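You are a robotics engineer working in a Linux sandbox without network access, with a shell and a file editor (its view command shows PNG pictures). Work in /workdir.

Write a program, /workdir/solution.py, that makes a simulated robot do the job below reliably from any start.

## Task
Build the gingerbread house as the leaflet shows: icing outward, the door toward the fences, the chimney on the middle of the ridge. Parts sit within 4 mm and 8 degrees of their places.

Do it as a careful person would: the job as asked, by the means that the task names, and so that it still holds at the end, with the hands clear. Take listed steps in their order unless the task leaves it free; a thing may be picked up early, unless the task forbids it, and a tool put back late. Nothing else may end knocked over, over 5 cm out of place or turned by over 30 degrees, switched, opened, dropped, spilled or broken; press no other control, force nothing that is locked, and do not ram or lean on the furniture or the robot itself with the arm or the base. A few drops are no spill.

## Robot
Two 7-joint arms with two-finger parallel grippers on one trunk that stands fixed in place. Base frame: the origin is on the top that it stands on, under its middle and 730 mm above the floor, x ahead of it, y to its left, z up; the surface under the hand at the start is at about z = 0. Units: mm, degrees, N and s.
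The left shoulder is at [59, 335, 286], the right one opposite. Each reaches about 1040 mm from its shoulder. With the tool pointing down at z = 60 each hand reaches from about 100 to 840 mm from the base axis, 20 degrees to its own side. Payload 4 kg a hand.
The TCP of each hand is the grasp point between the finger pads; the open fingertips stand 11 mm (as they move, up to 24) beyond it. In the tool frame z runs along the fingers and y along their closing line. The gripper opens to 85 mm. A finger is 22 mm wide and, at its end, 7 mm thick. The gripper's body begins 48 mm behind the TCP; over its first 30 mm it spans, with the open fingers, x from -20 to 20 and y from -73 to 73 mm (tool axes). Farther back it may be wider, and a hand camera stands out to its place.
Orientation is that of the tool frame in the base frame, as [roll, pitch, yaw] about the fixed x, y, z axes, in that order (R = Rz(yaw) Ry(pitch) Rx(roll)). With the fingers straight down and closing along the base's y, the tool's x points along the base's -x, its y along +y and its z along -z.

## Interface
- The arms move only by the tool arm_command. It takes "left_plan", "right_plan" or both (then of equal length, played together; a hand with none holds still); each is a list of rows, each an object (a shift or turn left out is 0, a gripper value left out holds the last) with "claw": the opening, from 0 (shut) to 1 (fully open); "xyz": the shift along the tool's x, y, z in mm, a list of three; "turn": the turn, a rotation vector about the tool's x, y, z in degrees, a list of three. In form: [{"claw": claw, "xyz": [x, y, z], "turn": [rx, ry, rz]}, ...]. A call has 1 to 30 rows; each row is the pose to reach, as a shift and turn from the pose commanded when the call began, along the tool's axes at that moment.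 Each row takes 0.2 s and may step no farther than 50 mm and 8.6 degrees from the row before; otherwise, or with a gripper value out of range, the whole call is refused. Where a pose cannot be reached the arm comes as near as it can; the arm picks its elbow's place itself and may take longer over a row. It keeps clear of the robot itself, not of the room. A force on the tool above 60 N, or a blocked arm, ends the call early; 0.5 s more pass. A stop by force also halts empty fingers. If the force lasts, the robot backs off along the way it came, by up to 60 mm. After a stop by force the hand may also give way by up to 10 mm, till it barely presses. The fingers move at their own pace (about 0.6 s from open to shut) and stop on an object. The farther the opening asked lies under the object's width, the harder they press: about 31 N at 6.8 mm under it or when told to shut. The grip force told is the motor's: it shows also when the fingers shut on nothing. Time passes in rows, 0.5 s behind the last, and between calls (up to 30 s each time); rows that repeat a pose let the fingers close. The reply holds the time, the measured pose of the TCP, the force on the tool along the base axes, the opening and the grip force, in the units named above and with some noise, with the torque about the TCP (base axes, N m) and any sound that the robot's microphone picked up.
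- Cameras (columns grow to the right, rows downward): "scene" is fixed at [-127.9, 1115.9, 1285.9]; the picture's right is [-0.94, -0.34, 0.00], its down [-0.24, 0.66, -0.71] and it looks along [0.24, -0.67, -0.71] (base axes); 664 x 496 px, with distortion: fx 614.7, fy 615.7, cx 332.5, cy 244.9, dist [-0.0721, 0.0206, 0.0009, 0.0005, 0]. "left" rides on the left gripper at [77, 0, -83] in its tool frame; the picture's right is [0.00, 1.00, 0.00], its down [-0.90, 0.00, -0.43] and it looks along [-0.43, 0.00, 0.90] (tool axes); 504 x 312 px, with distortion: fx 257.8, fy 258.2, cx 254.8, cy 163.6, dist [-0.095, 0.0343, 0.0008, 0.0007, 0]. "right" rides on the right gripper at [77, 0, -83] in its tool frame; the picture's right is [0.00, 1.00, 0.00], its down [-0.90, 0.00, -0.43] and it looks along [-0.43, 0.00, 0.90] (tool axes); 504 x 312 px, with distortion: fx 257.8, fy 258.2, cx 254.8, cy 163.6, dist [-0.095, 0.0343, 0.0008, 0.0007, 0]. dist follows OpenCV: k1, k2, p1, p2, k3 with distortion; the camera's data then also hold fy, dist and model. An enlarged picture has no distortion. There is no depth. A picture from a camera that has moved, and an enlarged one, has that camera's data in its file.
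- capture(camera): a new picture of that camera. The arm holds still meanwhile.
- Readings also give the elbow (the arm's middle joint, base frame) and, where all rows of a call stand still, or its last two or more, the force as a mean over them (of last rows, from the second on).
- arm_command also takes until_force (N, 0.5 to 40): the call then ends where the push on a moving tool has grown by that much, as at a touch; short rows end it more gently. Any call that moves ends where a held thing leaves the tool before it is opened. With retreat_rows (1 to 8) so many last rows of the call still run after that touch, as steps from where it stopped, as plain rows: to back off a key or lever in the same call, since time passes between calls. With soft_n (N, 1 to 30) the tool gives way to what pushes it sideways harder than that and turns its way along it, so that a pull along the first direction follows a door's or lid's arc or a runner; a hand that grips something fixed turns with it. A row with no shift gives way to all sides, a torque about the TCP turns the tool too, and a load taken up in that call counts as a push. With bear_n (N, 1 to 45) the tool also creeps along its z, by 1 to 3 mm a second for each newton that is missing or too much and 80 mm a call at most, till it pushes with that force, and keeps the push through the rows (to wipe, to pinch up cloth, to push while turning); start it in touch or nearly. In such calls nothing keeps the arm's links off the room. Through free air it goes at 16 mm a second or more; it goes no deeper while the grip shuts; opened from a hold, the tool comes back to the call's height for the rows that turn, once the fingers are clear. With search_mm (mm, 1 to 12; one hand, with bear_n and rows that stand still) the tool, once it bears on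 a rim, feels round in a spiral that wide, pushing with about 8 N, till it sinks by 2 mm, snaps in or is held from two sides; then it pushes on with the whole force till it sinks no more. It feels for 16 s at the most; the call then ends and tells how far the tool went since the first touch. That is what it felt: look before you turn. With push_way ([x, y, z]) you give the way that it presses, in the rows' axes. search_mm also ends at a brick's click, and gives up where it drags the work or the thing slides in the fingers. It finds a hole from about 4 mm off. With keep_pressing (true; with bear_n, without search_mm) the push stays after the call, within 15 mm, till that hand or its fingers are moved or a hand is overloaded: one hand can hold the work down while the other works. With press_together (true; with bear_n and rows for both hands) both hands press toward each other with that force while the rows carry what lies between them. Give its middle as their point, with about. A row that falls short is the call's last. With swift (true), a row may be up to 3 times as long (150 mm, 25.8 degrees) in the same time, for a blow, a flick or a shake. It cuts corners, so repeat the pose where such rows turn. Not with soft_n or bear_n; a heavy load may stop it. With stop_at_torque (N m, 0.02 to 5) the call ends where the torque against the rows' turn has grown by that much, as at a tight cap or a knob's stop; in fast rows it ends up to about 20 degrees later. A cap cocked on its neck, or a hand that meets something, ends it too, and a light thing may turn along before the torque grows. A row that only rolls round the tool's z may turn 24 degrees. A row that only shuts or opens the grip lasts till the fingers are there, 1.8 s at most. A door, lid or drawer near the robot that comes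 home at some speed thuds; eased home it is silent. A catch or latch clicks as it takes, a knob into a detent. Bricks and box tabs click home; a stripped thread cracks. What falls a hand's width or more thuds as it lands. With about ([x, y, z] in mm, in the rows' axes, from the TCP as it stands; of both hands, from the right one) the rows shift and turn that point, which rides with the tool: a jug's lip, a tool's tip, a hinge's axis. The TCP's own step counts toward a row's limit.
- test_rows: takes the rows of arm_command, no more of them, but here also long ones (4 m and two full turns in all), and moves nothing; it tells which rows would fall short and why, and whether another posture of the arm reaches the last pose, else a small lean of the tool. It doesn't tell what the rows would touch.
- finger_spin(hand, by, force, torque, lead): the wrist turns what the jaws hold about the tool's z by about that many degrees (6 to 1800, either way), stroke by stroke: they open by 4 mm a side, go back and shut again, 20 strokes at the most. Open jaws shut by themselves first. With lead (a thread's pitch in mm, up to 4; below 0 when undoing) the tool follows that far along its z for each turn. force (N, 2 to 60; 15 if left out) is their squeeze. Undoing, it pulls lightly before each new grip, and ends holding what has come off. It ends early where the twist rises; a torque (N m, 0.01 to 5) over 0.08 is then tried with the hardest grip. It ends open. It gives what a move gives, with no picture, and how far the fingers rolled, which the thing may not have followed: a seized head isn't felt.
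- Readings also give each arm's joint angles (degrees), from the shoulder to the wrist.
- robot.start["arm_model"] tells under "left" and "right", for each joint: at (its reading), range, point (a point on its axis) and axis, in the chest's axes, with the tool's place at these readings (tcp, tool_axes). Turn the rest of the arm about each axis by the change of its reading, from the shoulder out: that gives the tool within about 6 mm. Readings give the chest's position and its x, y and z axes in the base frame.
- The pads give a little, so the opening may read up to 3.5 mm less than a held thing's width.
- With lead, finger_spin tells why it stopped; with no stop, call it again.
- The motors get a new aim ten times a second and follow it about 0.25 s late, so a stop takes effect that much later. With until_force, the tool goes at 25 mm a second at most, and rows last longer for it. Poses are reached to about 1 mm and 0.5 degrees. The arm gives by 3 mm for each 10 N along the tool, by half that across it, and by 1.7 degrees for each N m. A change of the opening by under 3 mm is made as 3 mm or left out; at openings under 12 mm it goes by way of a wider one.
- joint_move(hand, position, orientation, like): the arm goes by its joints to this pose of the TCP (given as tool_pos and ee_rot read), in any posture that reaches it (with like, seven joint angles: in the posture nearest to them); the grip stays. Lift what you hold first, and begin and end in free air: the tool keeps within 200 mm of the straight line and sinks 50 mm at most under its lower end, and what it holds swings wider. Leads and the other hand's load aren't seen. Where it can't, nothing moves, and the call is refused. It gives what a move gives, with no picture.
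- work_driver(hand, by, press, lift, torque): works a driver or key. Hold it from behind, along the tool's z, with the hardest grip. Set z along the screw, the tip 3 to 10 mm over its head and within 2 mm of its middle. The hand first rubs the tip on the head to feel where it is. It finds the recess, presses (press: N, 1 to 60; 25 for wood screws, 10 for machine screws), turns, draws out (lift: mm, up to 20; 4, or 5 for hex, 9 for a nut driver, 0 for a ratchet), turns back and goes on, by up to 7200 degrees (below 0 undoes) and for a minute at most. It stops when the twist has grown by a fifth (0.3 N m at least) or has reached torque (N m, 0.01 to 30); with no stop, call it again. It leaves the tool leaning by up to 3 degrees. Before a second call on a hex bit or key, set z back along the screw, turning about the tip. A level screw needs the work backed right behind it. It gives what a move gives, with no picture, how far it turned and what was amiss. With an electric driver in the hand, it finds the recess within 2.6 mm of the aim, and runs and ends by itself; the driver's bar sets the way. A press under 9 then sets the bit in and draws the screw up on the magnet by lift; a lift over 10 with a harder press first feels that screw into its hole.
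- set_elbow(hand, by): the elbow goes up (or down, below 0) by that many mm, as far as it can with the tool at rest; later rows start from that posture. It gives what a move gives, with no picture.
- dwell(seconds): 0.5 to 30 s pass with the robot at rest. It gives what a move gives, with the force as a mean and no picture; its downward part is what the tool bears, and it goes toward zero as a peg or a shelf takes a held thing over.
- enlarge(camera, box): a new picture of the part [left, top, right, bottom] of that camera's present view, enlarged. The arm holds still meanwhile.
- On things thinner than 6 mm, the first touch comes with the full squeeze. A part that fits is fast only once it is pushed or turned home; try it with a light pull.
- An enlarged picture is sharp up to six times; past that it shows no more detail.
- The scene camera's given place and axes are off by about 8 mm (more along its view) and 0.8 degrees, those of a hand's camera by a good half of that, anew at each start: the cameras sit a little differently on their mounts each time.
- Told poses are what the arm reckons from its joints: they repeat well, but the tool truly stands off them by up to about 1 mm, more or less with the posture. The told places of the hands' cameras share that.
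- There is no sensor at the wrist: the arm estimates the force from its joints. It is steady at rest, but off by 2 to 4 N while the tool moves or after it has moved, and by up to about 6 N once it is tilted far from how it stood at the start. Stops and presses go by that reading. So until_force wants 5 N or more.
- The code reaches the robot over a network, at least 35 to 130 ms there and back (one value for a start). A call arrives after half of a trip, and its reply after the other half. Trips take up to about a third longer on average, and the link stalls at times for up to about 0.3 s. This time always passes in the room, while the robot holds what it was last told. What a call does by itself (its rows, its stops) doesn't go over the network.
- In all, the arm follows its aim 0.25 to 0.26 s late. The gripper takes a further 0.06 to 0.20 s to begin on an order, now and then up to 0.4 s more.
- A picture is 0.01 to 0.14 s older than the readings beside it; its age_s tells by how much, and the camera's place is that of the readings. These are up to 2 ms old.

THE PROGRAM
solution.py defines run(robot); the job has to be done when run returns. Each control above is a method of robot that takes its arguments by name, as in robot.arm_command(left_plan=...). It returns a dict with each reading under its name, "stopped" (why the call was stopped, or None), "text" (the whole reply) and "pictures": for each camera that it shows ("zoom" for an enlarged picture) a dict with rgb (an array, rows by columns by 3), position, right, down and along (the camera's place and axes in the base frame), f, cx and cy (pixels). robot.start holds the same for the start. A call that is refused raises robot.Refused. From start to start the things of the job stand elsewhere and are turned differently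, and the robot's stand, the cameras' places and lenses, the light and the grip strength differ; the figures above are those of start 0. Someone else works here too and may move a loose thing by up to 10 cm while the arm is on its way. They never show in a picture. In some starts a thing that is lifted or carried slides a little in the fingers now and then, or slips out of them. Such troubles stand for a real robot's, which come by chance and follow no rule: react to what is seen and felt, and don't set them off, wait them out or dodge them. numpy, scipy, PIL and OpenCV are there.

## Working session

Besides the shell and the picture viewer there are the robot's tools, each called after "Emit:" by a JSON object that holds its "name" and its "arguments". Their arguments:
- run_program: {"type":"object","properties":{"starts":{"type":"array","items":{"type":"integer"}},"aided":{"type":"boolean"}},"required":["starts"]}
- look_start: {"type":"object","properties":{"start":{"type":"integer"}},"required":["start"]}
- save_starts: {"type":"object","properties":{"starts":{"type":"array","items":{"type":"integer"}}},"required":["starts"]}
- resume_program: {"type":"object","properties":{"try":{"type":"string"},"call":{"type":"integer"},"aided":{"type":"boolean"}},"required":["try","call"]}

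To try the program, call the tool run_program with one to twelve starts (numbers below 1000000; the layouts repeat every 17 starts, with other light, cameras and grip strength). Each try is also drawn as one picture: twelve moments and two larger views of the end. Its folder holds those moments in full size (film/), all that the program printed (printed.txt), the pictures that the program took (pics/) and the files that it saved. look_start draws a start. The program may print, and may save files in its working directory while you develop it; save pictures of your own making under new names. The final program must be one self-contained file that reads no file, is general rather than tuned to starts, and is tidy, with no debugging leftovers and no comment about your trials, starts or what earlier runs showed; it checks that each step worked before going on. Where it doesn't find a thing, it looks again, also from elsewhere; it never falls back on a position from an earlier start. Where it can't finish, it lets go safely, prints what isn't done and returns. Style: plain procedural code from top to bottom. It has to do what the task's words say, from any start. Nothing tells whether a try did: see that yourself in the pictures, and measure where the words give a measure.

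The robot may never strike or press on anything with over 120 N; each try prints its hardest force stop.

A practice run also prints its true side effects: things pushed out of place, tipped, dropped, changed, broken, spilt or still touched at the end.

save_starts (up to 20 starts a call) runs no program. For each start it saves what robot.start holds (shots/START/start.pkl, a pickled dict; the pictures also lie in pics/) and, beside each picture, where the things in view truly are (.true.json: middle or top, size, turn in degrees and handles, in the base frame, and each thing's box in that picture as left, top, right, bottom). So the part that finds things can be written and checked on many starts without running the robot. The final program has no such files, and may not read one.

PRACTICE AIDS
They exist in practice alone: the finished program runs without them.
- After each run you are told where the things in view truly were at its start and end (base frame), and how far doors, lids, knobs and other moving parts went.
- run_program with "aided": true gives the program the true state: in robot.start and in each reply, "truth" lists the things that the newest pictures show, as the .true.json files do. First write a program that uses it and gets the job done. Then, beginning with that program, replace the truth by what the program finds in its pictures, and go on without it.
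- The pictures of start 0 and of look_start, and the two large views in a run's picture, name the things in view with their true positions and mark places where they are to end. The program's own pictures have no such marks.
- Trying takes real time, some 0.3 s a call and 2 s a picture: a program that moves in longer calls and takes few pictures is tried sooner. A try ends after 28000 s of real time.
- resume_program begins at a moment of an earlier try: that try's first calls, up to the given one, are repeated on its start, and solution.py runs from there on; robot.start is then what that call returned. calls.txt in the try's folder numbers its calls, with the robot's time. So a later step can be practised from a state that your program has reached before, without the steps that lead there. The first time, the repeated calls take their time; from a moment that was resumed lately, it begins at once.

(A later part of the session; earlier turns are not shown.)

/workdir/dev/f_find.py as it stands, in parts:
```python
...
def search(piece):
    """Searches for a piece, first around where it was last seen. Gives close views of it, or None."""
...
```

Emit:
{"name": "run_program", "arguments": {"starts": [52,53,54,55,57,58,62,65], "aided": true}}

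```text
start 52: the program ran to its end; ended at 1050 s after 658 calls; force stops 0; side effects: none; picture: runs/019_start52/film.png
truly, at the start (base frame, mm): door gable middle [470.0, 240.0, 76.0], turned -90.0 degrees; window gable middle [472.0, -300.0, 76.0], turned -90.0 degrees; gingerbread wall middle [412.0, 230.0, 49.0], turned -90.0 degrees; gingerbread wall middle [412.0, -290.0, 49.0], turned -90.0 degrees; gingerbread fir middle [357.0, 290.0, 53.0], turned -90.0 degrees; gingerbread fir middle [357.0, -350.0, 53.0], turned -90.0 degrees; gingerbread fence middle [357.0, 180.0, 32.0], turned -90.0 degrees; gingerbread fence middle [357.0, -240.0, 32.0], turned -90.0 degrees; gingerbread roof middle [260.0, 180.0, 25.0], turned 85.0 degrees; gingerbread roof middle [222.0, -282.0, 25.0], turned -125.0 degrees; gingerbread chimney middle [359.0, 350.0, 36.0], turned -33.0 degrees; candy lamp middle [267.0, -385.0, 50.0], turned -90.0 degrees; red t-shirt middle [669.0, -317.0, 31.0], its own corners (two of the hem, then the upper outer ends) [[646.0, -346.0, 1.0], [654.0, -283.0, 1.0], [646.0, -230.0, 6.0], [707.0, -356.0, 1.0]], the middle of its top edge [681.0, -296.0, 58.0], 19% lying open; gingerbread leaflet middle [638.0, -24.0, 133.0], turned -85.0 degrees; slotted base middle [332.0, -30.0, 23.0], turned -90.0 degrees; pastry board middle [357.0, -30.0, 13.0], turned -90.0 degrees
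truly, at the end (base frame, mm): door gable middle [315.0, -30.0, 84.0], turned -90.0 degrees; window gable middle [417.0, -30.0, 84.0], turned 90.0 degrees; gingerbread wall middle [367.0, -86.0, 57.0], turned 0.0 degrees; gingerbread fir middle [282.0, 68.0, 61.0], turned -89.0 degrees; gingerbread fir middle [267.0, -245.0, 15.0], turned -105.0 degrees; gingerbread fence middle [245.0, 25.0, 40.0], turned -90.0 degrees; gingerbread fence middle [245.0, -85.0, 40.0], turned -90.0 degrees; gingerbread roof middle [366.0, 14.0, 127.0], turned -90.0 degrees; gingerbread roof middle [367.0, -74.0, 127.0], turned -90.0 degrees; gingerbread chimney middle [368.0, -30.0, 170.0], turned -90.0 degrees; candy lamp middle [279.0, 10.0, 58.0], turned -55.0 degrees; spider plant middle [590.0, 636.0, 376.0], turned -90.0 degrees
truly, parts that move: top right linen drawer slides from 0 (shut) to 304 (open) mm: 0 at the start, 0 to 0 on the way, 0 at the end; high right linen drawer slides from 0 (shut) to 304 (open) mm: 0 at the start, 0 to 0 on the way, 0 at the end
left wall: dropped on purpose
left roof: dropped on purpose
right roof: dropped on purpose
left fir: dropped on purpose
right fir: dropped on purpose
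right fir: there is no room to take it
right fir: there is no room to take it
right fir: there is no room to take it
right fir: there is no room to take it
lamp: dropped on purpose
Not done: right fir

start 53: the program ran to its end; ended at 1224 s after 776 calls; force stops 0; side effects: none; picture: runs/019_start53/film.png
truly, at the start (base frame, mm): door gable middle [470.0, 240.0, 76.0], turned -90.0 degrees; window gable middle [472.0, -300.0, 76.0], turned -90.0 degrees; gingerbread wall middle [412.0, 230.0, 49.0], turned -90.0 degrees; gingerbread wall middle [412.0, -290.0, 49.0], turned -90.0 degrees; gingerbread fir middle [357.0, 290.0, 53.0], turned -90.0 degrees; gingerbread fir middle [357.0, -350.0, 53.0], turned -90.0 degrees; gingerbread fence middle [357.0, 180.0, 32.0], turned -90.0 degrees; gingerbread fence middle [357.0, -240.0, 32.0], turned -90.0 degrees; gingerbread roof middle [260.0, 171.0, 25.0], turned -81.0 degrees; gingerbread roof middle [202.0, -254.0, 24.0], turned 135.0 degrees; gingerbread chimney middle [375.0, 356.0, 36.0], turned -31.0 degrees; candy lamp middle [267.0, -385.0, 50.0], turned -90.0 degrees; slotted base middle [332.0, -30.0, 23.0], turned -90.0 degrees; gingerbread leaflet middle [654.0, 13.0, 133.0], turned -94.0 degrees; pastry board middle [357.0, -30.0, 13.0], turned -90.0 degrees; red t-shirt middle [669.0, -317.0, 31.0], its own corners (two of the hem, then the upper outer ends) [[646.0, -346.0, 1.0], [654.0, -283.0, 1.0], [645.0, -230.0, 1.0], [707.0, -356.0, 1.0]], the middle of its top edge [681.0, -295.0, 58.0], 20% lying open
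truly, at the end (base frame, mm): door gable middle [315.0, -29.0, 84.0], turned -90.0 degrees; window gable middle [417.0, -29.0, 84.0], turned 90.0 degrees; gingerbread wall middle [365.0, 26.0, 56.0], turned 0.0 degrees; gingerbread wall middle [367.0, -86.0, 57.0], turned 0.0 degrees; gingerbread fir middle [282.0, 69.0, 61.0], turned 89.0 degrees; gingerbread fir middle [282.0, -128.0, 61.0], turned -91.0 degrees; gingerbread fence middle [245.0, 25.0, 40.0], turned -90.0 degrees; gingerbread fence middle [245.0, -85.0, 40.0], turned -90.0 degrees; gingerbread roof middle [368.0, 15.0, 127.0], turned -90.0 degrees; gingerbread roof middle [367.0, -73.0, 127.0], turned 90.0 degrees; gingerbread chimney middle [367.0, -29.0, 170.0], turned -90.0 degrees; candy lamp middle [279.0, 10.0, 58.0], turned 28.0 degrees; spider plant middle [590.0, 636.0, 376.0], turned -90.0 degrees
truly, parts that move: top right linen drawer slides from 0 (shut) to 304 (open) mm: 0 at the start, 0 to 0 on the way, 0 at the end; high right linen drawer slides from 0 (shut) to 304 (open) mm: 0 at the start, 0 to 0 on the way, 0 at the end
left wall: dropped on purpose
left wall: there is no room to take it
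right wall: dropped on purpose
left roof: dropped on purpose
right roof: dropped on purpose
chimney: dropped on purpose
left fir: dropped on purpose
right fence: dropped on purpose
left wall: there is no room to take it
left wall: there is no room to take it
left wall: there is no room to take it
left wall: there is no room to take it
left wall: there is no room to take it
Not done: left wall

start 54: the program ran to its end; ended at 1570 s after 926 calls; force stops 0; side effects: none; picture: runs/019_start54/film.png
truly, at the start (base frame, mm): door gable middle [470.0, 240.0, 76.0], turned -90.0 degrees; window gable middle [472.0, -300.0, 76.0], turned -90.0 degrees; gingerbread wall middle [412.0, 230.0, 49.0], turned -90.0 degrees; gingerbread wall middle [412.0, -290.0, 49.0], turned -90.0 degrees; gingerbread fir middle [357.0, 290.0, 53.0], turned -90.0 degrees; gingerbread fir middle [357.0, -350.0, 53.0], turned -90.0 degrees; gingerbread fence middle [357.0, 180.0, 32.0], turned -90.0 degrees; gingerbread fence middle [357.0, -240.0, 32.0], turned -90.0 degrees; gingerbread roof middle [212.0, 216.0, 25.0], turned 158.0 degrees; gingerbread roof middle [230.0, -267.0, 25.0], turned -110.0 degrees; gingerbread chimney middle [357.0, 361.0, 36.0], turned 62.0 degrees; red t-shirt middle [669.0, -317.0, 31.0], its own corners (two of the hem, then the upper outer ends) [[646.0, -346.0, 1.0], [654.0, -283.0, 1.0], [645.0, -230.0, 4.0], [707.0, -356.0, 1.0]], the middle of its top edge [681.0, -296.0, 58.0], 19% lying open; slotted base middle [332.0, -30.0, 23.0], turned -90.0 degrees; pastry board middle [357.0, -30.0, 13.0], turned -90.0 degrees; gingerbread leaflet middle [649.0, -31.0, 133.0], turned -88.0 degrees; folded blue t-shirt middle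 [546.0, -563.0, 31.0], turned -89.0 degrees
truly, at the end (base frame, mm): door gable middle [315.0, -30.0, 84.0], turned -90.0 degrees; window gable middle [417.0, -30.0, 84.0], turned 90.0 degrees; gingerbread wall middle [368.0, -87.0, 57.0], turned 0.0 degrees; gingerbread fir middle [282.0, 68.0, 61.0], turned 90.0 degrees; gingerbread fir middle [363.0, -288.0, 46.0], turned -96.0 degrees; gingerbread fence middle [291.0, -209.0, 16.0], turned -173.0 degrees; gingerbread fence middle [245.0, -86.0, 40.0], turned 89.0 degrees; gingerbread roof middle [368.0, 14.0, 127.0], turned 90.0 degrees; gingerbread roof middle [367.0, -74.0, 127.0], turned -90.0 degrees; gingerbread chimney middle [368.0, -30.0, 170.0], turned 90.0 degrees; candy lamp middle [279.0, 10.0, 58.0], turned 5.0 degrees; spider plant middle [590.0, 636.0, 376.0], turned -90.0 degrees
truly, parts that move: top right linen drawer slides from 0 (shut) to 304 (open) mm: 0 at the start, 0 to 0 on the way, 0 at the end; high right linen drawer slides from 0 (shut) to 304 (open) mm: 0 at the start, 0 to 0 on the way, 0 at the end
left wall: dropped on purpose
right wall: dropped on purpose
right roof: dropped on purpose
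left fir: dropped on purpose
left fir: it cannot be made out in the fingers
right fir: dropped on purpose
right fir: it is nowhere to be seen
right fir: it is nowhere to be seen
right fir: it is nowhere to be seen
right fir: it is nowhere to be seen
lamp: dropped on purpose
left fence: dropped on purpose
left fence: it found no way there; nothing moved
left fence: there is no way to set it down
left fence: there is no way to set it down
left fence: there is no way to set it down
right fence: dropped on purpose
Not done: right fir, left fence

start 55: the program ran to its end; ended at 1269 s after 841 calls; force stops 0; side effects: none; picture: runs/019_start55/film.png
truly, at the start (base frame, mm): door gable middle [470.0, 240.0, 76.0], turned -90.0 degrees; window gable middle [472.0, -300.0, 76.0], turned -90.0 degrees; gingerbread wall middle [412.0, 230.0, 49.0], turned -90.0 degrees; gingerbread wall middle [412.0, -290.0, 49.0], turned -90.0 degrees; gingerbread fir middle [357.0, 290.0, 53.0], turned -90.0 degrees; gingerbread fir middle [357.0, -350.0, 53.0], turned -90.0 degrees; gingerbread fence middle [357.0, 180.0, 32.0], turned -90.0 degrees; gingerbread fence middle [357.0, -240.0, 32.0], turned -90.0 degrees; gingerbread roof middle [201.0, 233.0, 24.0], turned -66.0 degrees; gingerbread roof middle [250.0, -274.0, 25.0], turned 45.0 degrees; gingerbread chimney middle [262.0, 356.0, 36.0], turned 165.0 degrees; candy lamp middle [267.0, -385.0, 50.0], turned -90.0 degrees; slotted base middle [332.0, -30.0, 23.0], turned -90.0 degrees; pastry board middle [357.0, -30.0, 13.0], turned -90.0 degrees; gingerbread leaflet middle [666.0, -17.0, 133.0], turned -88.0 degrees; red t-shirt middle [669.0, -317.0, 31.0], its own corners (two of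 the hem, then the upper outer ends) [[646.0, -346.0, 1.0], [654.0, -283.0, 1.0], [645.0, -230.0, 5.0], [707.0, -356.0, 1.0]], the middle of its top edge [682.0, -296.0, 58.0], 19% lying open
truly, at the end (base frame, mm): door gable middle [315.0, -30.0, 84.0], turned -90.0 degrees; window gable middle [417.0, -31.0, 84.0], turned 90.0 degrees; gingerbread wall middle [367.0, 26.0, 57.0], turned -180.0 degrees; gingerbread wall middle [367.0, -86.0, 57.0], turned 0.0 degrees; gingerbread fir middle [282.0, 68.0, 61.0], turned -89.0 degrees; gingerbread fir middle [358.0, -412.0, 31.0], turned 93.0 degrees; gingerbread fence middle [245.0, 25.0, 40.0], turned -91.0 degrees; gingerbread fence middle [245.0, -85.0, 40.0], turned -90.0 degrees; gingerbread roof middle [366.0, 14.0, 127.0], turned -90.0 degrees; gingerbread roof middle [366.0, -74.0, 127.0], turned 90.0 degrees; gingerbread chimney middle [368.0, -30.0, 170.0], turned 90.0 degrees; candy lamp middle [279.0, 10.0, 58.0], turned 47.0 degrees; spider plant middle [590.0, 636.0, 376.0], turned -90.0 degrees
truly, parts that move: top right linen drawer slides from 0 (shut) to 304 (open) mm: 0 at the start, 0 to 0 on the way, 0 at the end
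left wall: dropped on purpose
right wall: dropped on purpose
left roof: dropped on purpose
chimney: dropped on purpose
right fir: dropped on purpose
right fir: it is nowhere to be seen
right fir: it is nowhere to be seen
right fir: it is nowhere to be seen
right fir: it is nowhere to be seen
lamp: dropped on purpose
Not done: right fir

start 57: the program ran to its end; ended at 1095 s after 667 calls; force stops 0; side effects: none; picture: runs/019_start57/film.png
truly, at the start (base frame, mm): door gable middle [470.0, 240.0, 76.0], turned -90.0 degrees; window gable middle [472.0, -300.0, 76.0], turned -90.0 degrees; gingerbread wall middle [412.0, 230.0, 49.0], turned -90.0 degrees; gingerbread wall middle [412.0, -290.0, 49.0], turned -90.0 degrees; gingerbread fir middle [357.0, 290.0, 53.0], turned -90.0 degrees; gingerbread fir middle [357.0, -350.0, 53.0], turned -90.0 degrees; gingerbread fence middle [357.0, 180.0, 32.0], turned -90.0 degrees; gingerbread fence middle [357.0, -240.0, 32.0], turned -90.0 degrees; gingerbread roof middle [267.0, 205.0, 25.0], turned 0.0 degrees; gingerbread roof middle [212.0, -259.0, 25.0], turned -172.0 degrees; gingerbread chimney middle [302.0, 321.0, 36.0], turned -66.0 degrees; candy lamp middle [267.0, -385.0, 50.0], turned -90.0 degrees; gingerbread leaflet middle [637.0, 102.0, 133.0], turned -96.0 degrees; red t-shirt middle [669.0, -317.0, 31.0], its own corners (two of the hem, then the upper outer ends) [[646.0, -346.0, 1.0], [654.0, -283.0, 1.0], [645.0, -230.0, 1.0], [707.0, -356.0, 1.0]], the middle of its top edge [681.0, -295.0, 58.0], 20% lying open; slotted base middle [332.0, -30.0, 23.0], turned -90.0 degrees; pastry board middle [357.0, -30.0, 13.0], turned -90.0 degrees
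truly, at the end (base frame, mm): door gable middle [316.0, -30.0, 84.0], turned -90.0 degrees; window gable middle [417.0, -30.0, 84.0], turned 90.0 degrees; gingerbread wall middle [367.0, 26.0, 57.0], turned 180.0 degrees; gingerbread wall middle [368.0, -86.0, 57.0], turned 0.0 degrees; gingerbread fir middle [282.0, 68.0, 61.0], turned -91.0 degrees; gingerbread fir middle [282.0, -129.0, 61.0], turned 90.0 degrees; gingerbread fence middle [245.0, 25.0, 40.0], turned -90.0 degrees; gingerbread fence middle [245.0, -84.0, 40.0], turned -90.0 degrees; gingerbread roof middle [368.0, 14.0, 127.0], turned 90.0 degrees; gingerbread roof middle [367.0, -74.0, 127.0], turned 90.0 degrees; gingerbread chimney middle [367.0, -30.0, 170.0], turned -90.0 degrees; candy lamp middle [279.0, 10.0, 58.0], turned 30.0 degrees; spider plant middle [590.0, 636.0, 376.0], turned -90.0 degrees
truly, parts that move: top right linen drawer slides from 0 (shut) to 304 (open) mm: 0 at the start, 0 to 0 on the way, 0 at the end
right roof: it slipped out of the fingers
chimney: dropped on purpose
left fir: dropped on purpose
right fir: dropped on purpose
right fir: it cannot be made out in the fingers
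right fence: dropped on purpose
The house is built.

start 58: the program ran to its end; ended at 1475 s after 887 calls; force stops 0; side effects: none; picture: runs/019_start58/film.png
truly, at the start (base frame, mm): door gable middle [470.0, 240.0, 76.0], turned -90.0 degrees; window gable middle [472.0, -300.0, 76.0], turned -90.0 degrees; gingerbread wall middle [412.0, 230.0, 49.0], turned -90.0 degrees; gingerbread wall middle [412.0, -290.0, 49.0], turned -90.0 degrees; gingerbread fir middle [357.0, 290.0, 53.0], turned -90.0 degrees; gingerbread fir middle [357.0, -350.0, 53.0], turned -90.0 degrees; gingerbread fence middle [357.0, 180.0, 32.0], turned -90.0 degrees; gingerbread fence middle [357.0, -240.0, 32.0], turned -90.0 degrees; gingerbread roof middle [214.0, 216.0, 25.0], turned 130.0 degrees; gingerbread roof middle [246.0, -250.0, 25.0], turned 118.0 degrees; gingerbread chimney middle [253.0, 351.0, 36.0], turned -168.0 degrees; candy lamp middle [267.0, -385.0, 50.0], turned -90.0 degrees; slotted base middle [332.0, -30.0, 23.0], turned -90.0 degrees; pastry board middle [357.0, -30.0, 13.0], turned -90.0 degrees; gingerbread leaflet middle [661.0, -37.0, 133.0], turned -87.0 degrees; red t-shirt middle [669.0, -317.0, 31.0], its own corners (two of the hem, then the upper outer ends) [[646.0, -346.0, 1.0], [654.0, -283.0, 1.0], [645.0, -230.0, 4.0], [707.0, -356.0, 1.0]], the middle of its top edge [681.0, -296.0, 58.0], 19% lying open
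truly, at the end (base frame, mm): door gable middle [315.0, -30.0, 84.0], turned -90.0 degrees; window gable middle [417.0, -30.0, 84.0], turned 90.0 degrees; gingerbread wall middle [367.0, -86.0, 57.0], turned 0.0 degrees; gingerbread fir middle [282.0, 68.0, 61.0], turned -90.0 degrees; gingerbread fir middle [355.0, -453.0, 22.0], turned 80.0 degrees; gingerbread fence middle [245.0, 24.0, 40.0], turned -90.0 degrees; gingerbread fence middle [245.0, -85.0, 40.0], turned -90.0 degrees; gingerbread roof middle [367.0, 14.0, 127.0], turned -90.0 degrees; gingerbread roof middle [366.0, -74.0, 127.0], turned 90.0 degrees; gingerbread chimney middle [367.0, -30.0, 170.0], turned 90.0 degrees; candy lamp middle [279.0, 10.0, 58.0], turned 26.0 degrees; spider plant middle [590.0, 636.0, 376.0], turned -90.0 degrees
truly, parts that move: top right linen drawer slides from 0 (shut) to 304 (open) mm: 0 at the start, 0 to 0 on the way, 0 at the end
right wall: dropped on purpose
right roof: dropped on purpose
left fir: dropped on purpose
right fir: dropped on purpose
right fir: it is nowhere to be seen
right fir: it is nowhere to be seen
right fir: it is nowhere to be seen
right fir: it is nowhere to be seen
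lamp: dropped on purpose
left fence: dropped on purpose
right fence: dropped on purpose
Not done: right fir

start 62: the program ran to its end; ended at 931 s after 539 calls; force stops 0; side effects: none; picture: runs/019_start62/film.png
truly, at the start (base frame, mm): door gable middle [420.0, 290.0, 76.0], turned -90.0 degrees; window gable middle [422.0, -250.0, 76.0], turned -90.0 degrees; gingerbread wall middle [362.0, 280.0, 49.0], turned -90.0 degrees; gingerbread wall middle [362.0, -240.0, 49.0], turned -90.0 degrees; gingerbread fir middle [307.0, 340.0, 53.0], turned -90.0 degrees; gingerbread fir middle [307.0, -300.0, 53.0], turned -90.0 degrees; gingerbread fence middle [307.0, 230.0, 32.0], turned -90.0 degrees; gingerbread fence middle [307.0, -190.0, 32.0], turned -90.0 degrees; gingerbread roof middle [237.0, 382.0, 25.0], turned -7.0 degrees; gingerbread roof middle [217.0, -215.0, 25.0], turned 0.0 degrees; gingerbread chimney middle [355.0, 419.0, 36.0], turned -160.0 degrees; candy lamp middle [217.0, -335.0, 50.0], turned -90.0 degrees; gingerbread leaflet middle [568.0, 71.0, 133.0], turned -91.0 degrees; slotted base middle [282.0, 20.0, 23.0], turned -90.0 degrees; pastry board middle [307.0, 20.0, 13.0], turned -90.0 degrees; red t-shirt middle [619.0, -267.0, 31.0], its own corners (two of the hem, then the upper outer ends) [[596.0, -296.0, 1.0], [604.0, -232.0, 1.0], [595.0, -180.0, 1.0], [657.0, -306.0, 1.0]], the middle of its top edge [631.0, -245.0, 58.0], 20% lying open
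truly, at the end (base frame, mm): door gable middle [265.0, 20.0, 84.0], turned -90.0 degrees; window gable middle [367.0, 20.0, 84.0], turned 90.0 degrees; gingerbread wall middle [317.0, -36.0, 57.0], turned 0.0 degrees; gingerbread fir middle [284.0, 456.0, 6.0], turned 153.0 degrees; gingerbread fir middle [286.0, -349.0, 16.0], turned 13.0 degrees; gingerbread fence middle [195.0, 75.0, 40.0], turned -90.0 degrees; gingerbread fence middle [195.0, -35.0, 40.0], turned -90.0 degrees; gingerbread roof middle [317.0, 64.0, 127.0], turned -90.0 degrees; gingerbread roof middle [318.0, -24.0, 127.0], turned 90.0 degrees; gingerbread chimney middle [382.0, 481.0, 20.0], turned 180.0 degrees; candy lamp middle [229.0, 60.0, 58.0], turned 90.0 degrees; spider plant middle [540.0, 686.0, 376.0], turned -90.0 degrees
truly, parts that move: top right linen drawer slides from 0 (shut) to 304 (open) mm: 0 at the start, 0 to 0 on the way, 0 at the end
left wall: dropped on purpose
chimney: dropped on purpose
chimney: there is no room to take it
chimney: there is no room to take it
chimney: there is no room to take it
chimney: there is no room to take it
left fir: dropped on purpose
left fir: there is no room to take it
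left fir: there is no room to take it
left fir: there is no room to take it
left fir: there is no room to take it
right fir: dropped on purpose
right fir: there is no room to take it
right fir: there is no room to take it
right fir: there is no room to take it
right fir: there is no room to take it
Not done: chimney, left fir, right fir

start 65: the program ran to its end; ended at 1221 s after 747 calls; force stops 0; side effects: none; picture: runs/019_start65/film.png
truly, at the start (base frame, mm): door gable middle [420.0, 290.0, 76.0], turned -90.0 degrees; window gable middle [422.0, -250.0, 76.0], turned -90.0 degrees; gingerbread wall middle [362.0, 280.0, 49.0], turned -90.0 degrees; gingerbread wall middle [362.0, -240.0, 49.0], turned -90.0 degrees; gingerbread fir middle [307.0, 340.0, 53.0], turned -90.0 degrees; gingerbread fir middle [307.0, -300.0, 53.0], turned -90.0 degrees; gingerbread fence middle [307.0, 230.0, 32.0], turned -90.0 degrees; gingerbread fence middle [307.0, -190.0, 32.0], turned -90.0 degrees; gingerbread roof middle [221.0, 323.0, 25.0], turned -172.0 degrees; gingerbread roof middle [201.0, -249.0, 25.0], turned 106.0 degrees; gingerbread chimney middle [368.0, 409.0, 36.0], turned -64.0 degrees; candy lamp middle [217.0, -335.0, 50.0], turned -90.0 degrees; gingerbread leaflet middle [580.0, 10.0, 133.0], turned -88.0 degrees; slotted base middle [282.0, 20.0, 23.0], turned -90.0 degrees; pastry board middle [307.0, 20.0, 13.0], turned -90.0 degrees; red t-shirt middle [619.0, -267.0, 31.0], its own corners (two of the hem, then the upper outer ends) [[596.0, -296.0, 1.0], [604.0, -233.0, 1.0], [595.0, -180.0, 4.0], [657.0, -306.0, 1.0]], the middle of its top edge [631.0, -246.0, 58.0], 19% lying open
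truly, at the end (base frame, mm): door gable middle [265.0, 20.0, 84.0], turned -90.0 degrees; window gable middle [367.0, 20.0, 84.0], turned 90.0 degrees; gingerbread wall middle [318.0, -36.0, 57.0], turned 0.0 degrees; gingerbread fir middle [232.0, 119.0, 61.0], turned -90.0 degrees; gingerbread fir middle [264.0, -266.0, 16.0], turned -97.0 degrees; gingerbread fence middle [195.0, 75.0, 40.0], turned -90.0 degrees; gingerbread fence middle [307.0, -189.0, 32.0], turned 90.0 degrees; gingerbread roof middle [316.0, 64.0, 127.0], turned 90.0 degrees; gingerbread roof middle [318.0, -24.0, 127.0], turned 90.0 degrees; gingerbread chimney middle [316.0, 20.0, 170.0], turned -90.0 degrees; candy lamp middle [229.0, 60.0, 58.0], turned 75.0 degrees
truly, parts that move: top right linen drawer slides from 0 (shut) to 304 (open) mm: 0 at the start, 0 to 0 on the way, 0 at the end; high right linen drawer slides from 0 (shut) to 304 (open) mm: 0 at the start, 0 to 0 on the way, 0 at the end
left wall: dropped on purpose
right wall: dropped on purpose
left roof: dropped on purpose
left roof: it slipped out of the fingers
chimney: dropped on purpose
chimney: it slipped out of the fingers
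left fir: dropped on purpose
right fir: dropped on purpose
right fir: there is no room to take it
right fir: there is no room to take it
right fir: there is no room to take it
right fir: there is no room to take it
lamp: dropped on purpose
right fence: dropped on purpose
right fence: it has turned too far in the fingers
right fence: there is no way to set it down
right fence: there is no way to set it down
right fence: there is no way to set it down
Not done: right fir, right fence
```

```bash
cd /workdir/runs && python3 - <<'E'
import glob,re
for f in sorted(glob.glob('019_start*/log.txt')):
    L=open(f).read().split('\n'); out=[]
    for i,l in enumerate(L):
        if 'PROVOKE' in l or 'slipped' in l:
            nm=' '.join(l.split()[2:4]) if 'PROV' in l else 'SLIP'
            nf=0; res='lost'
            for m in L[i+1:]:
                if 'confirm False' in m: nf+=1
                if 'confirm True' in m: res='tilt '+re.search(r'tilt (\d+)',m)[1]+' z'+re.search(r'true \[.*?, (\d+)\]',m)[1]+' e%.0f'%max(abs(float(x)) for x in re.search(r'err \[(.*?)\]',m)[1].split()); break
                if 'nowhere' in m: break
            out.append('%s:%s%s'%(nm.split(' [')[0],res,' nf%d'%nf if nf else ''))
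    print(f[9:11],'; '.join(out))
E
grep -A32 'PROVOKE left wall' 019_start53/log.txt | cut -c1-200
```

```text
52 left wall:tilt 0 z63 e11; left roof:tilt 0 z25 e1; right roof:tilt 0 z25 e2; left fir:tilt 0 z53 e2; right fir:tilt 90 z15 e2; lamp:tilt 87 z19 e1
53 left wall:tilt 65 z44 e2; right wall:tilt 0 z63 e6; left roof:tilt 0 z25 e1; right roof:tilt 0 z25 e3; chimney:tilt 0 z36 e2; left fir:tilt 102 z24 e1; right fence:tilt 0 z32 e3
54 left wall:tilt 0 z63 e5; right wall:tilt 0 z63 e6 nf3; right roof:tilt 0 z25 e1; left fir:tilt 90 z16 e0; right fir:lost nf3; lamp:tilt 0 z50 e1; left fence:tilt 112 z23 e1; right fence:tilt 90 z23 e1
55 left wall:tilt 0 z63 e4; right wall:tilt 0 z63 e1; left roof:tilt 0 z25 e0; chimney:tilt 0 z36 e0; right fir:lost nf3; lamp:tilt 0 z50 e1
57 SLIP:tilt 0 z25 e1; chimney:tilt 0 z36 e0; left fir:tilt 0 z53 e1; right fir:tilt 101 z24 e1; right fence:tilt 0 z32 e1
58 right wall:tilt 0 z63 e7 nf1; right roof:tilt 0 z25 e2; left fir:tilt 0 z53 e1; right fir:lost nf3; lamp:tilt 0 z64 e1; left fence:tilt 0 z32 e1; right fence:tilt 0 z32 e1
62 left wall:tilt 0 z63 e5; chimney:tilt 164 z20 e1; left fir:tilt 103 z6 e1; right fir:tilt 90 z16 e2
65 left wall:tilt 0 z63 e5; right wall:tilt 0 z63 e1; left roof:tilt 0 z25 e1; SLIP:tilt 6 z19 e1; chimney:tilt 0 z36 e1; SLIP:tilt 0 z36 e1; left fir:tilt 0 z53 e1; right fir:tilt 90 z16 e1; lamp:tilt 0 z50 e1; right fence:tilt 0 z32 e1
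 240   PROVOKE left wall [414.3 221.4  91.2]
 241   HITCH dropped on purpose
 250   likely wall ['3.73 [384 225  38]', '0.37 [414 219  39]', '0.34 [414 214  34]', '0.14 [395 368  49]']
 260   confirm True v[65, 66] n1 sure 0.87 moved [ 4.   2.7 -0.2  2.6 -3.6 -1.1] true [386, 220, 44] yaw -88 tilt 65 err [0.6 1.5 0.1]
 260   HITCH there is no room to take it
 268   confirm True v[67, 68] n1 sure 0.76 moved [ 0.3  0.5 -0.   0.1 -0.1 -0.1] true [386, 220, 44] yaw -88 tilt 65 err [0.2 1.3 1.1]
 268   grip left w 73 lean 90 yaw -94
 280   still True v69 [-0.1 -0.1  0.1  0.   0.1  0.1] true [386, 220, 44] yaw -88 tilt 65 err [0.3 1.4 0.9]
 283   still True v70 [ 0.   0.1 -0.1  0.  -0.1  0.1] true [386, 220, 44] yaw -88 tilt 65 err [0.2 1.4 0.9]
 283   #166 arm_command ['stopped in row 2 (left hand): the held thing left the tool; the commanded pose is now the measured one']
 290   #170 arm_command ['stopped in row 2 (left hand): the held thing left the tool; the commanded pose is now the measured one']
 291   squeeze True 69.5 71.6 4.5
 293   HANDOVER left wall call 171
 303     held v[71, 72] n10 sure 0.77 moved [ -9.4   0.3  -0.1   0.4   0.2 -15. ] | goal [ 250.7 -112.4  136.9  -66.1  -33.5 -156. ] true [269, -248, 180] yaw -164 tilt 129 err [ 0.9  1.4 -0.1]
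 307     held v[73, 74] n1 sure 0.86 moved [-1.4 -2.5 -0.4 -0.   0.4  0.6] | goal [ 251.  -110.5  134.9  -65.4  -33.2 -155.8] true [269, -249, 180] yaw -164 tilt 129 err [ 2.8  2.3 -1.8]
 316   squeeze True 6 7.1 2.7
 321     held v[75, 76] n1 sure 0.75 moved [ 1.5  1.1 -0.   0.  -0.5  0.5] | goal [ 250.1 -111.4  136.2  -66.1  -32.9 -155.2] true [269, -248, 180] yaw -164 tilt 129 err [ 1.9  2.  -0.8]
 338     held v[77, 78] n1 sure 0.74 moved [-1.4  1.9  1.3 -0.1 -0.4 -0.7] | goal [ -1.8   1.2 129.1   0.   -0.2  24.1] true [368, 29, 186] yaw 24 tilt 180 err [ 0.7  1.3 -0.3]
 345     held v[79, 80] n1 sure 0.70 moved [ 0.1 -0.9  0.1 -0.3 -0.4  0.4] | goal [ 0.4 -0.9 19.5 -0.1 -0.6 25.4] true [366, 27, 76] yaw 25 tilt 180 err [0.7 1.5 0.1]
 345   lined True [-0.  -1.  -0.5 -0.3 -0.5  0.4]
 347     held v[81, 82] n1 sure 0.67 moved [ 0.5 -0.3 -0.2 -0.3 -0.4 -0.1] | goal [ 0.9 -0.8 16.7 -0.6 -0.6  0.1] true [366, 27, 74] yaw 0 tilt 180 err [ 1.2  1.  -0.6]
 348     held v[83, 84] n1 sure 0.66 moved [ 0.   0.1 -0.1  0.2 -0.  -0. ] | goal [ 0.1 -0.2 17.9  0.1 -0.   0.2] true [367, 27, 75] yaw 0 tilt 179 err [ 0.3  1.4 -0.4]
 348   lined True [ 0.1 -0.2 -0.1  0.1 -0.   0.2]
 350     held v[85, 86] n2 sure 0.80 moved [-0.6 -0.1 -4.1 -0.2  1.1 -0.1] | goal [-1.   0.2  6.6  0.   1.1  0.1] true [367, 27, 70] yaw 0 tilt 178 err [ 0.8  1.8 -6.7]
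 352     held v[87, 88] n7 sure 0.78 moved [-0.2  1.   6.3  1.3  0.9 -0.1] | goal [-1.3  0.5  6.   1.2  2.1  0.1] true [367, 27, 70] yaw 0 tilt 178 err [ 0.3  1.4 -7.3]
 352   sink left wall False [-1.3  0.5  6.   1.2  2.1  0.1] 2.8
 354     held v[89, 90] n21 sure 0.64 moved [-0.3 -0.7  0.7 -1.3  0.1 -0. ] | goal [-1.1  0.  20.6 -0.   2.   0. ] true [367, 27, 84] yaw 0 tilt 178 err [ 0.6  1.3 -6.7]
 356     held v[91, 92] n21 sure 0.57 moved [-0.2 -0.   0.3 -0.1  0.1  0. ] | goal [ 1.4  0.4 18.4  0.   0.1  0. ] true [367, 26, 82] yaw 0 tilt 180 err [ 1.   1.  -6.9]
 356   lined True [0.4 0.4 0.4 0.  0.1 0. ]
 359     held v[93, 94] n1 sure 0.77 moved [ 0.1 -0.4 -0.4 -0.2  0.1 -0.1] | goal [ 0.6 -0.7  8.8 -0.2  0.2 -0.1] true [367, 27, 73] yaw 0 tilt 180 err [ 0.   0.7 -7.5]
 361     held v[95, 96] n1 sure 0.75 moved [ 0.   0.   0.1 -0.2 -0.2 -0.2] | goal [ 0.9 -0.4 -0.2 -0.4  0.  -0.2] true [367, 27, 64] yaw 0 tilt 179 err [ 0.5  0.6 -7.5]
 361   sink left wall True [ 0.9 -0.4 -0.2 -0.4  0.  -0.2] 2.0
 366   sits left wall True [1.6 0.1] v[97, 98] n5 sure 0.64 moved [-0.5 -1.  -0.3  0.4 -0.   0.3] true [366, 26, 56] yaw 0 tilt 180 err [0.2 2.2 0.1]
```

```bash
cd /workdir/runs && for s in 57 65; do grep -B4 slipped 019_start$s/log.txt | cut -c1-170; done; sed -n '1,3p' 019_start57/calls.txt | cut -c1-300; n=$(grep -o '#[0-9]* .*left the tool' 019_start57/log.txt | head -1 | grep -o '[0-9]*' | head -1); sed -n "$((n-2)),$((n+1))p" 019_start57/calls.txt | cut -c1-400
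```

```text
 412   still True v104 [-0.1  0.1 -0.1  0.  -0.1  0. ] true [212, -259, 25] yaw -172 tilt 0 err [ 0.5  1.2 -1.1]
 415   still True v105 [-0.1  0.1 -0.3 -0.   0.   0.1] true [212, -259, 25] yaw -172 tilt 0 err [ 0.4  1.4 -1.4]
 417   squeeze True 18 20.4 6.3
 417   #248 arm_command ['stopped in row 4 (right hand): the held thing left the tool; the commanded pose is now the measured one']
 418   HITCH it slipped out of the fingers
 458   still True v119 [ 0.  -0.1  0.   0.   0.   0. ] true [224, 323, 25] yaw -172 tilt 0 err [-0.6 -1.4  0.5]
 461   still True v120 [-0.   0.  -0.1  0.1 -0.   0. ] true [224, 323, 25] yaw -172 tilt 0 err [-0.7 -1.4  0.4]
 463   squeeze True 18 20.0 7.6
 468   #288 joint_move ['stopped (left hand): the held thing left the tool; the commanded pose is now the measured one']
 469   HITCH it slipped out of the fingers
--
 643   still True v162 [-0.2 -0.   0.   0.1  0.3 -0.3] true [374, 396, 36] yaw -65 tilt 0 err [-1.1 -0.2 -1.2]
 647   still True v163 [ 0.6 -0.   0.2  0.1 -0.7 -0.3] true [374, 396, 36] yaw -65 tilt 0 err [-0.8 -0.1 -1.1]
 653   squeeze True 25.0 24.4 22.1
 653   #408 arm_command ['stopped in row 2 (left hand): the held thing left the tool; the commanded pose is now the measured one']
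 654   HITCH it slipped out of the fingers
1 3.5 s joint_move
2 6.8 s joint_move
3 10.0 s joint_move
246 415.4 s capture
247 417.0 s arm_command
248 418.5 s arm_command
249 420.1 s arm_command
```

```bash
cd /workdir/runs && grep -A16 'PROVOKE right fence' 019_start65/log.txt | cut -c1-200; grep -A16 'PROVOKE left fence' 019_start54/log.txt | cut -c1-200; grep -h -B5 -A3 'made out' 019_start5[47]/log.txt | cut -c1-200
```

```text
1083   PROVOKE right fence [ 308.4 -190.5   81.9]
1084   HITCH dropped on purpose
1095   likely fence ['2.88 [ 308 -190   32]', '1.72 [ 308 -176   32]', '0.93 [ 308 -162   32]', '0.08 [ 280 -277   16]']
1104   confirm True v[268, 269] n1 sure 0.83 moved [ 1.7  2.3  1.8  0.5 -1.  -0.3] true [307, -189, 32] yaw -90 tilt 0 err [ 1.  -0.7  0.2]
1104   grip right w 7 lean 8 yaw -90
1121   still True v270 [-0.2 -0.  -0.   0.   0.5  0.2] true [307, -189, 32] yaw -90 tilt 0 err [ 1.  -0.8  0.2]
1124   still True v271 [-0.  -0.   0.   0.   0.1  0. ] true [307, -189, 32] yaw -90 tilt 0 err [ 1.  -0.8  0.2]
1131   squeeze True 6 6.0 19.1
1144     held v[272, 273] n1 sure 0.81 moved [ 0.1 -2.7 -5.  -5.4  0.4 -0.1] | goal [-0.2 -2.7 37.  -5.2  0.6  0.1] true [195, -36, 76] yaw -90 tilt 5 err [ 0.3 -0.8  1.5]
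1144   HITCH it has turned too far in the fingers
1144   HANDOVER right fence call 711
1144   HITCH there is no way to set it down
1144   HANDOVER right fence call 711
1144   HITCH there is no way to set it down
1144   HANDOVER right fence call 711
1144   HITCH there is no way to set it down
1144   HITCH giving up at the right fence
1300   PROVOKE left fence [361.8 177.5  86.6]
1301   HITCH dropped on purpose
1310   likely fence ['5.26 [327 180  23]', '2.59 [327 166  23]', '2.48 [327 194  22]', '1.42 [328 152  22]']
1318   confirm True v[360, 361] n1 sure 0.89 moved [-1.   0.2 -0.7 -0.2 -0.1  0.5] true [327, 181, 23] yaw -90 tilt 112 err [ 0.6 -0.8 -0.3]
1318   grip right w 70 lean 75 yaw -180
1340   still True v362 [ 0.1  0.  -0.1  0.  -0.4 -0.1] true [327, 181, 23] yaw -90 tilt 112 err [ 0.6 -0.8 -0.2]
1343   still True v363 [ 0.   0.  -0.   0.  -0.1 -0.1] true [327, 181, 23] yaw -90 tilt 112 err [ 0.6 -0.8 -0.1]
1343   #817 arm_command ['stopped in row 2 (right hand): the held thing left the tool; the commanded pose is now the measured one']
1347   squeeze True 67.1 68.4 3.4
1349   HANDOVER left fence call 820
1362     held v[364, 365] n21 sure 0.49 moved [  8.4  -0.2   6.1   0.5 -14.8  -0.1] | goal [-50.3 257.4 119.7  41.3  -3.9 -64.1] true [303, -221, 155] yaw -163 tilt 36 err [ 1.  -1.3  0.6]
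1370 REFUSED joint_move it found no way there; nothing moved
1370   HITCH it found no way there; nothing moved
1370   HANDOVER left fence call 828
1370   HITCH there is no way to set it down
1370   HANDOVER left fence call 828
1370   HITCH there is no way to set it down
 718   still True v177 [ 0.1 -0.  -0.  -0.1  0.1 -0.4] true [323, 276, 16] yaw -160 tilt 90 err [ 0.  -0.3  0.3]
 721   still True v178 [-0.1  0.   0.  -0.   0.2  0.1] true [323, 276, 16] yaw -160 tilt 90 err [ 0.  -0.3  0.3]
 722   squeeze True 15 17.3 5.4
 724   HANDOVER left fir call 440
 733     held v[179, 180] n21 sure 0.57 moved [ 0.5  0.1  1.9 -0.2  0.1 -0.7] | goal [ 11.8 -17.1 135.8   2.9  18.2  38. ] true [258, 83, 193] yaw -53 tilt 18 err [-0.3 -0.   1.6]
 740   HITCH it cannot be made out in the fingers
 740     held v[181, 182] n21 sure 0.27 moved [  2.    0.3   0.    0.1 -10.6  -0.1] | goal [ 11.9 -17.1 135.7   2.9  18.2  38. ] true [258, 83, 193] yaw -53 tilt 18 err [-0.4 -0.   1.5]
 740   HANDOVER left fir call 448
 761     held v[183, 184] n1 sure 0.69 moved [-0.2 -0.1 -0.8  0.3 -0.5  0.4] | goal [ -72.1 -195.4  199.2   11.8   60.4  -80.9] true [229, -155, 241] yaw 15 tilt 56 err [0.5 0.1 1.1]
--
 737   still True v189 [-0.3 -0.4 -0.3 -0.1  0.  -0.4] true [315, -350, 24] yaw -90 tilt 101 err [ 0.2  1.1 -0.4]
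 740   still True v190 [-0.1 -0.2 -0.1 -0.1  0.2 -0. ] true [315, -350, 24] yaw -90 tilt 101 err [ 0.3  1.3 -0.4]
 742   squeeze True 15 17.7 6.1
 743   HANDOVER right fir call 466
 754     held v[191, 192] n21 sure 0.53 moved [ 0.3 -0.8  0.7 -0.9 -0.2  0.4] | goal [-29.5  69.4 120.1  26.3  11.4 -70. ] true [316, -180, 177] yaw -164 tilt 27 err [ 0.2  0.5 -0.8]
 763   HITCH it cannot be made out in the fingers
 763     held v[193, 194] n21 sure 0.24 moved [  1.   -4.  -16.2  -0.1  -1.5  -1. ] | goal [-29.5  69.3 120.1  26.3  11.4 -70. ] true [316, -180, 177] yaw -164 tilt 27 err [ 0.2  0.6 -0.8]
 763   HANDOVER right fir call 476
 780     held v[195, 196] n1 sure 0.65 moved [-0.6  0.2  1.1 -0.4 -0.2  0.1] | goal [  13.4 -108.1  196.2   73.7   -0.4  -55. ] true [289, 13, 230] yaw 177 tilt 71 err [ 0.7 -0.5 -0.2]
```

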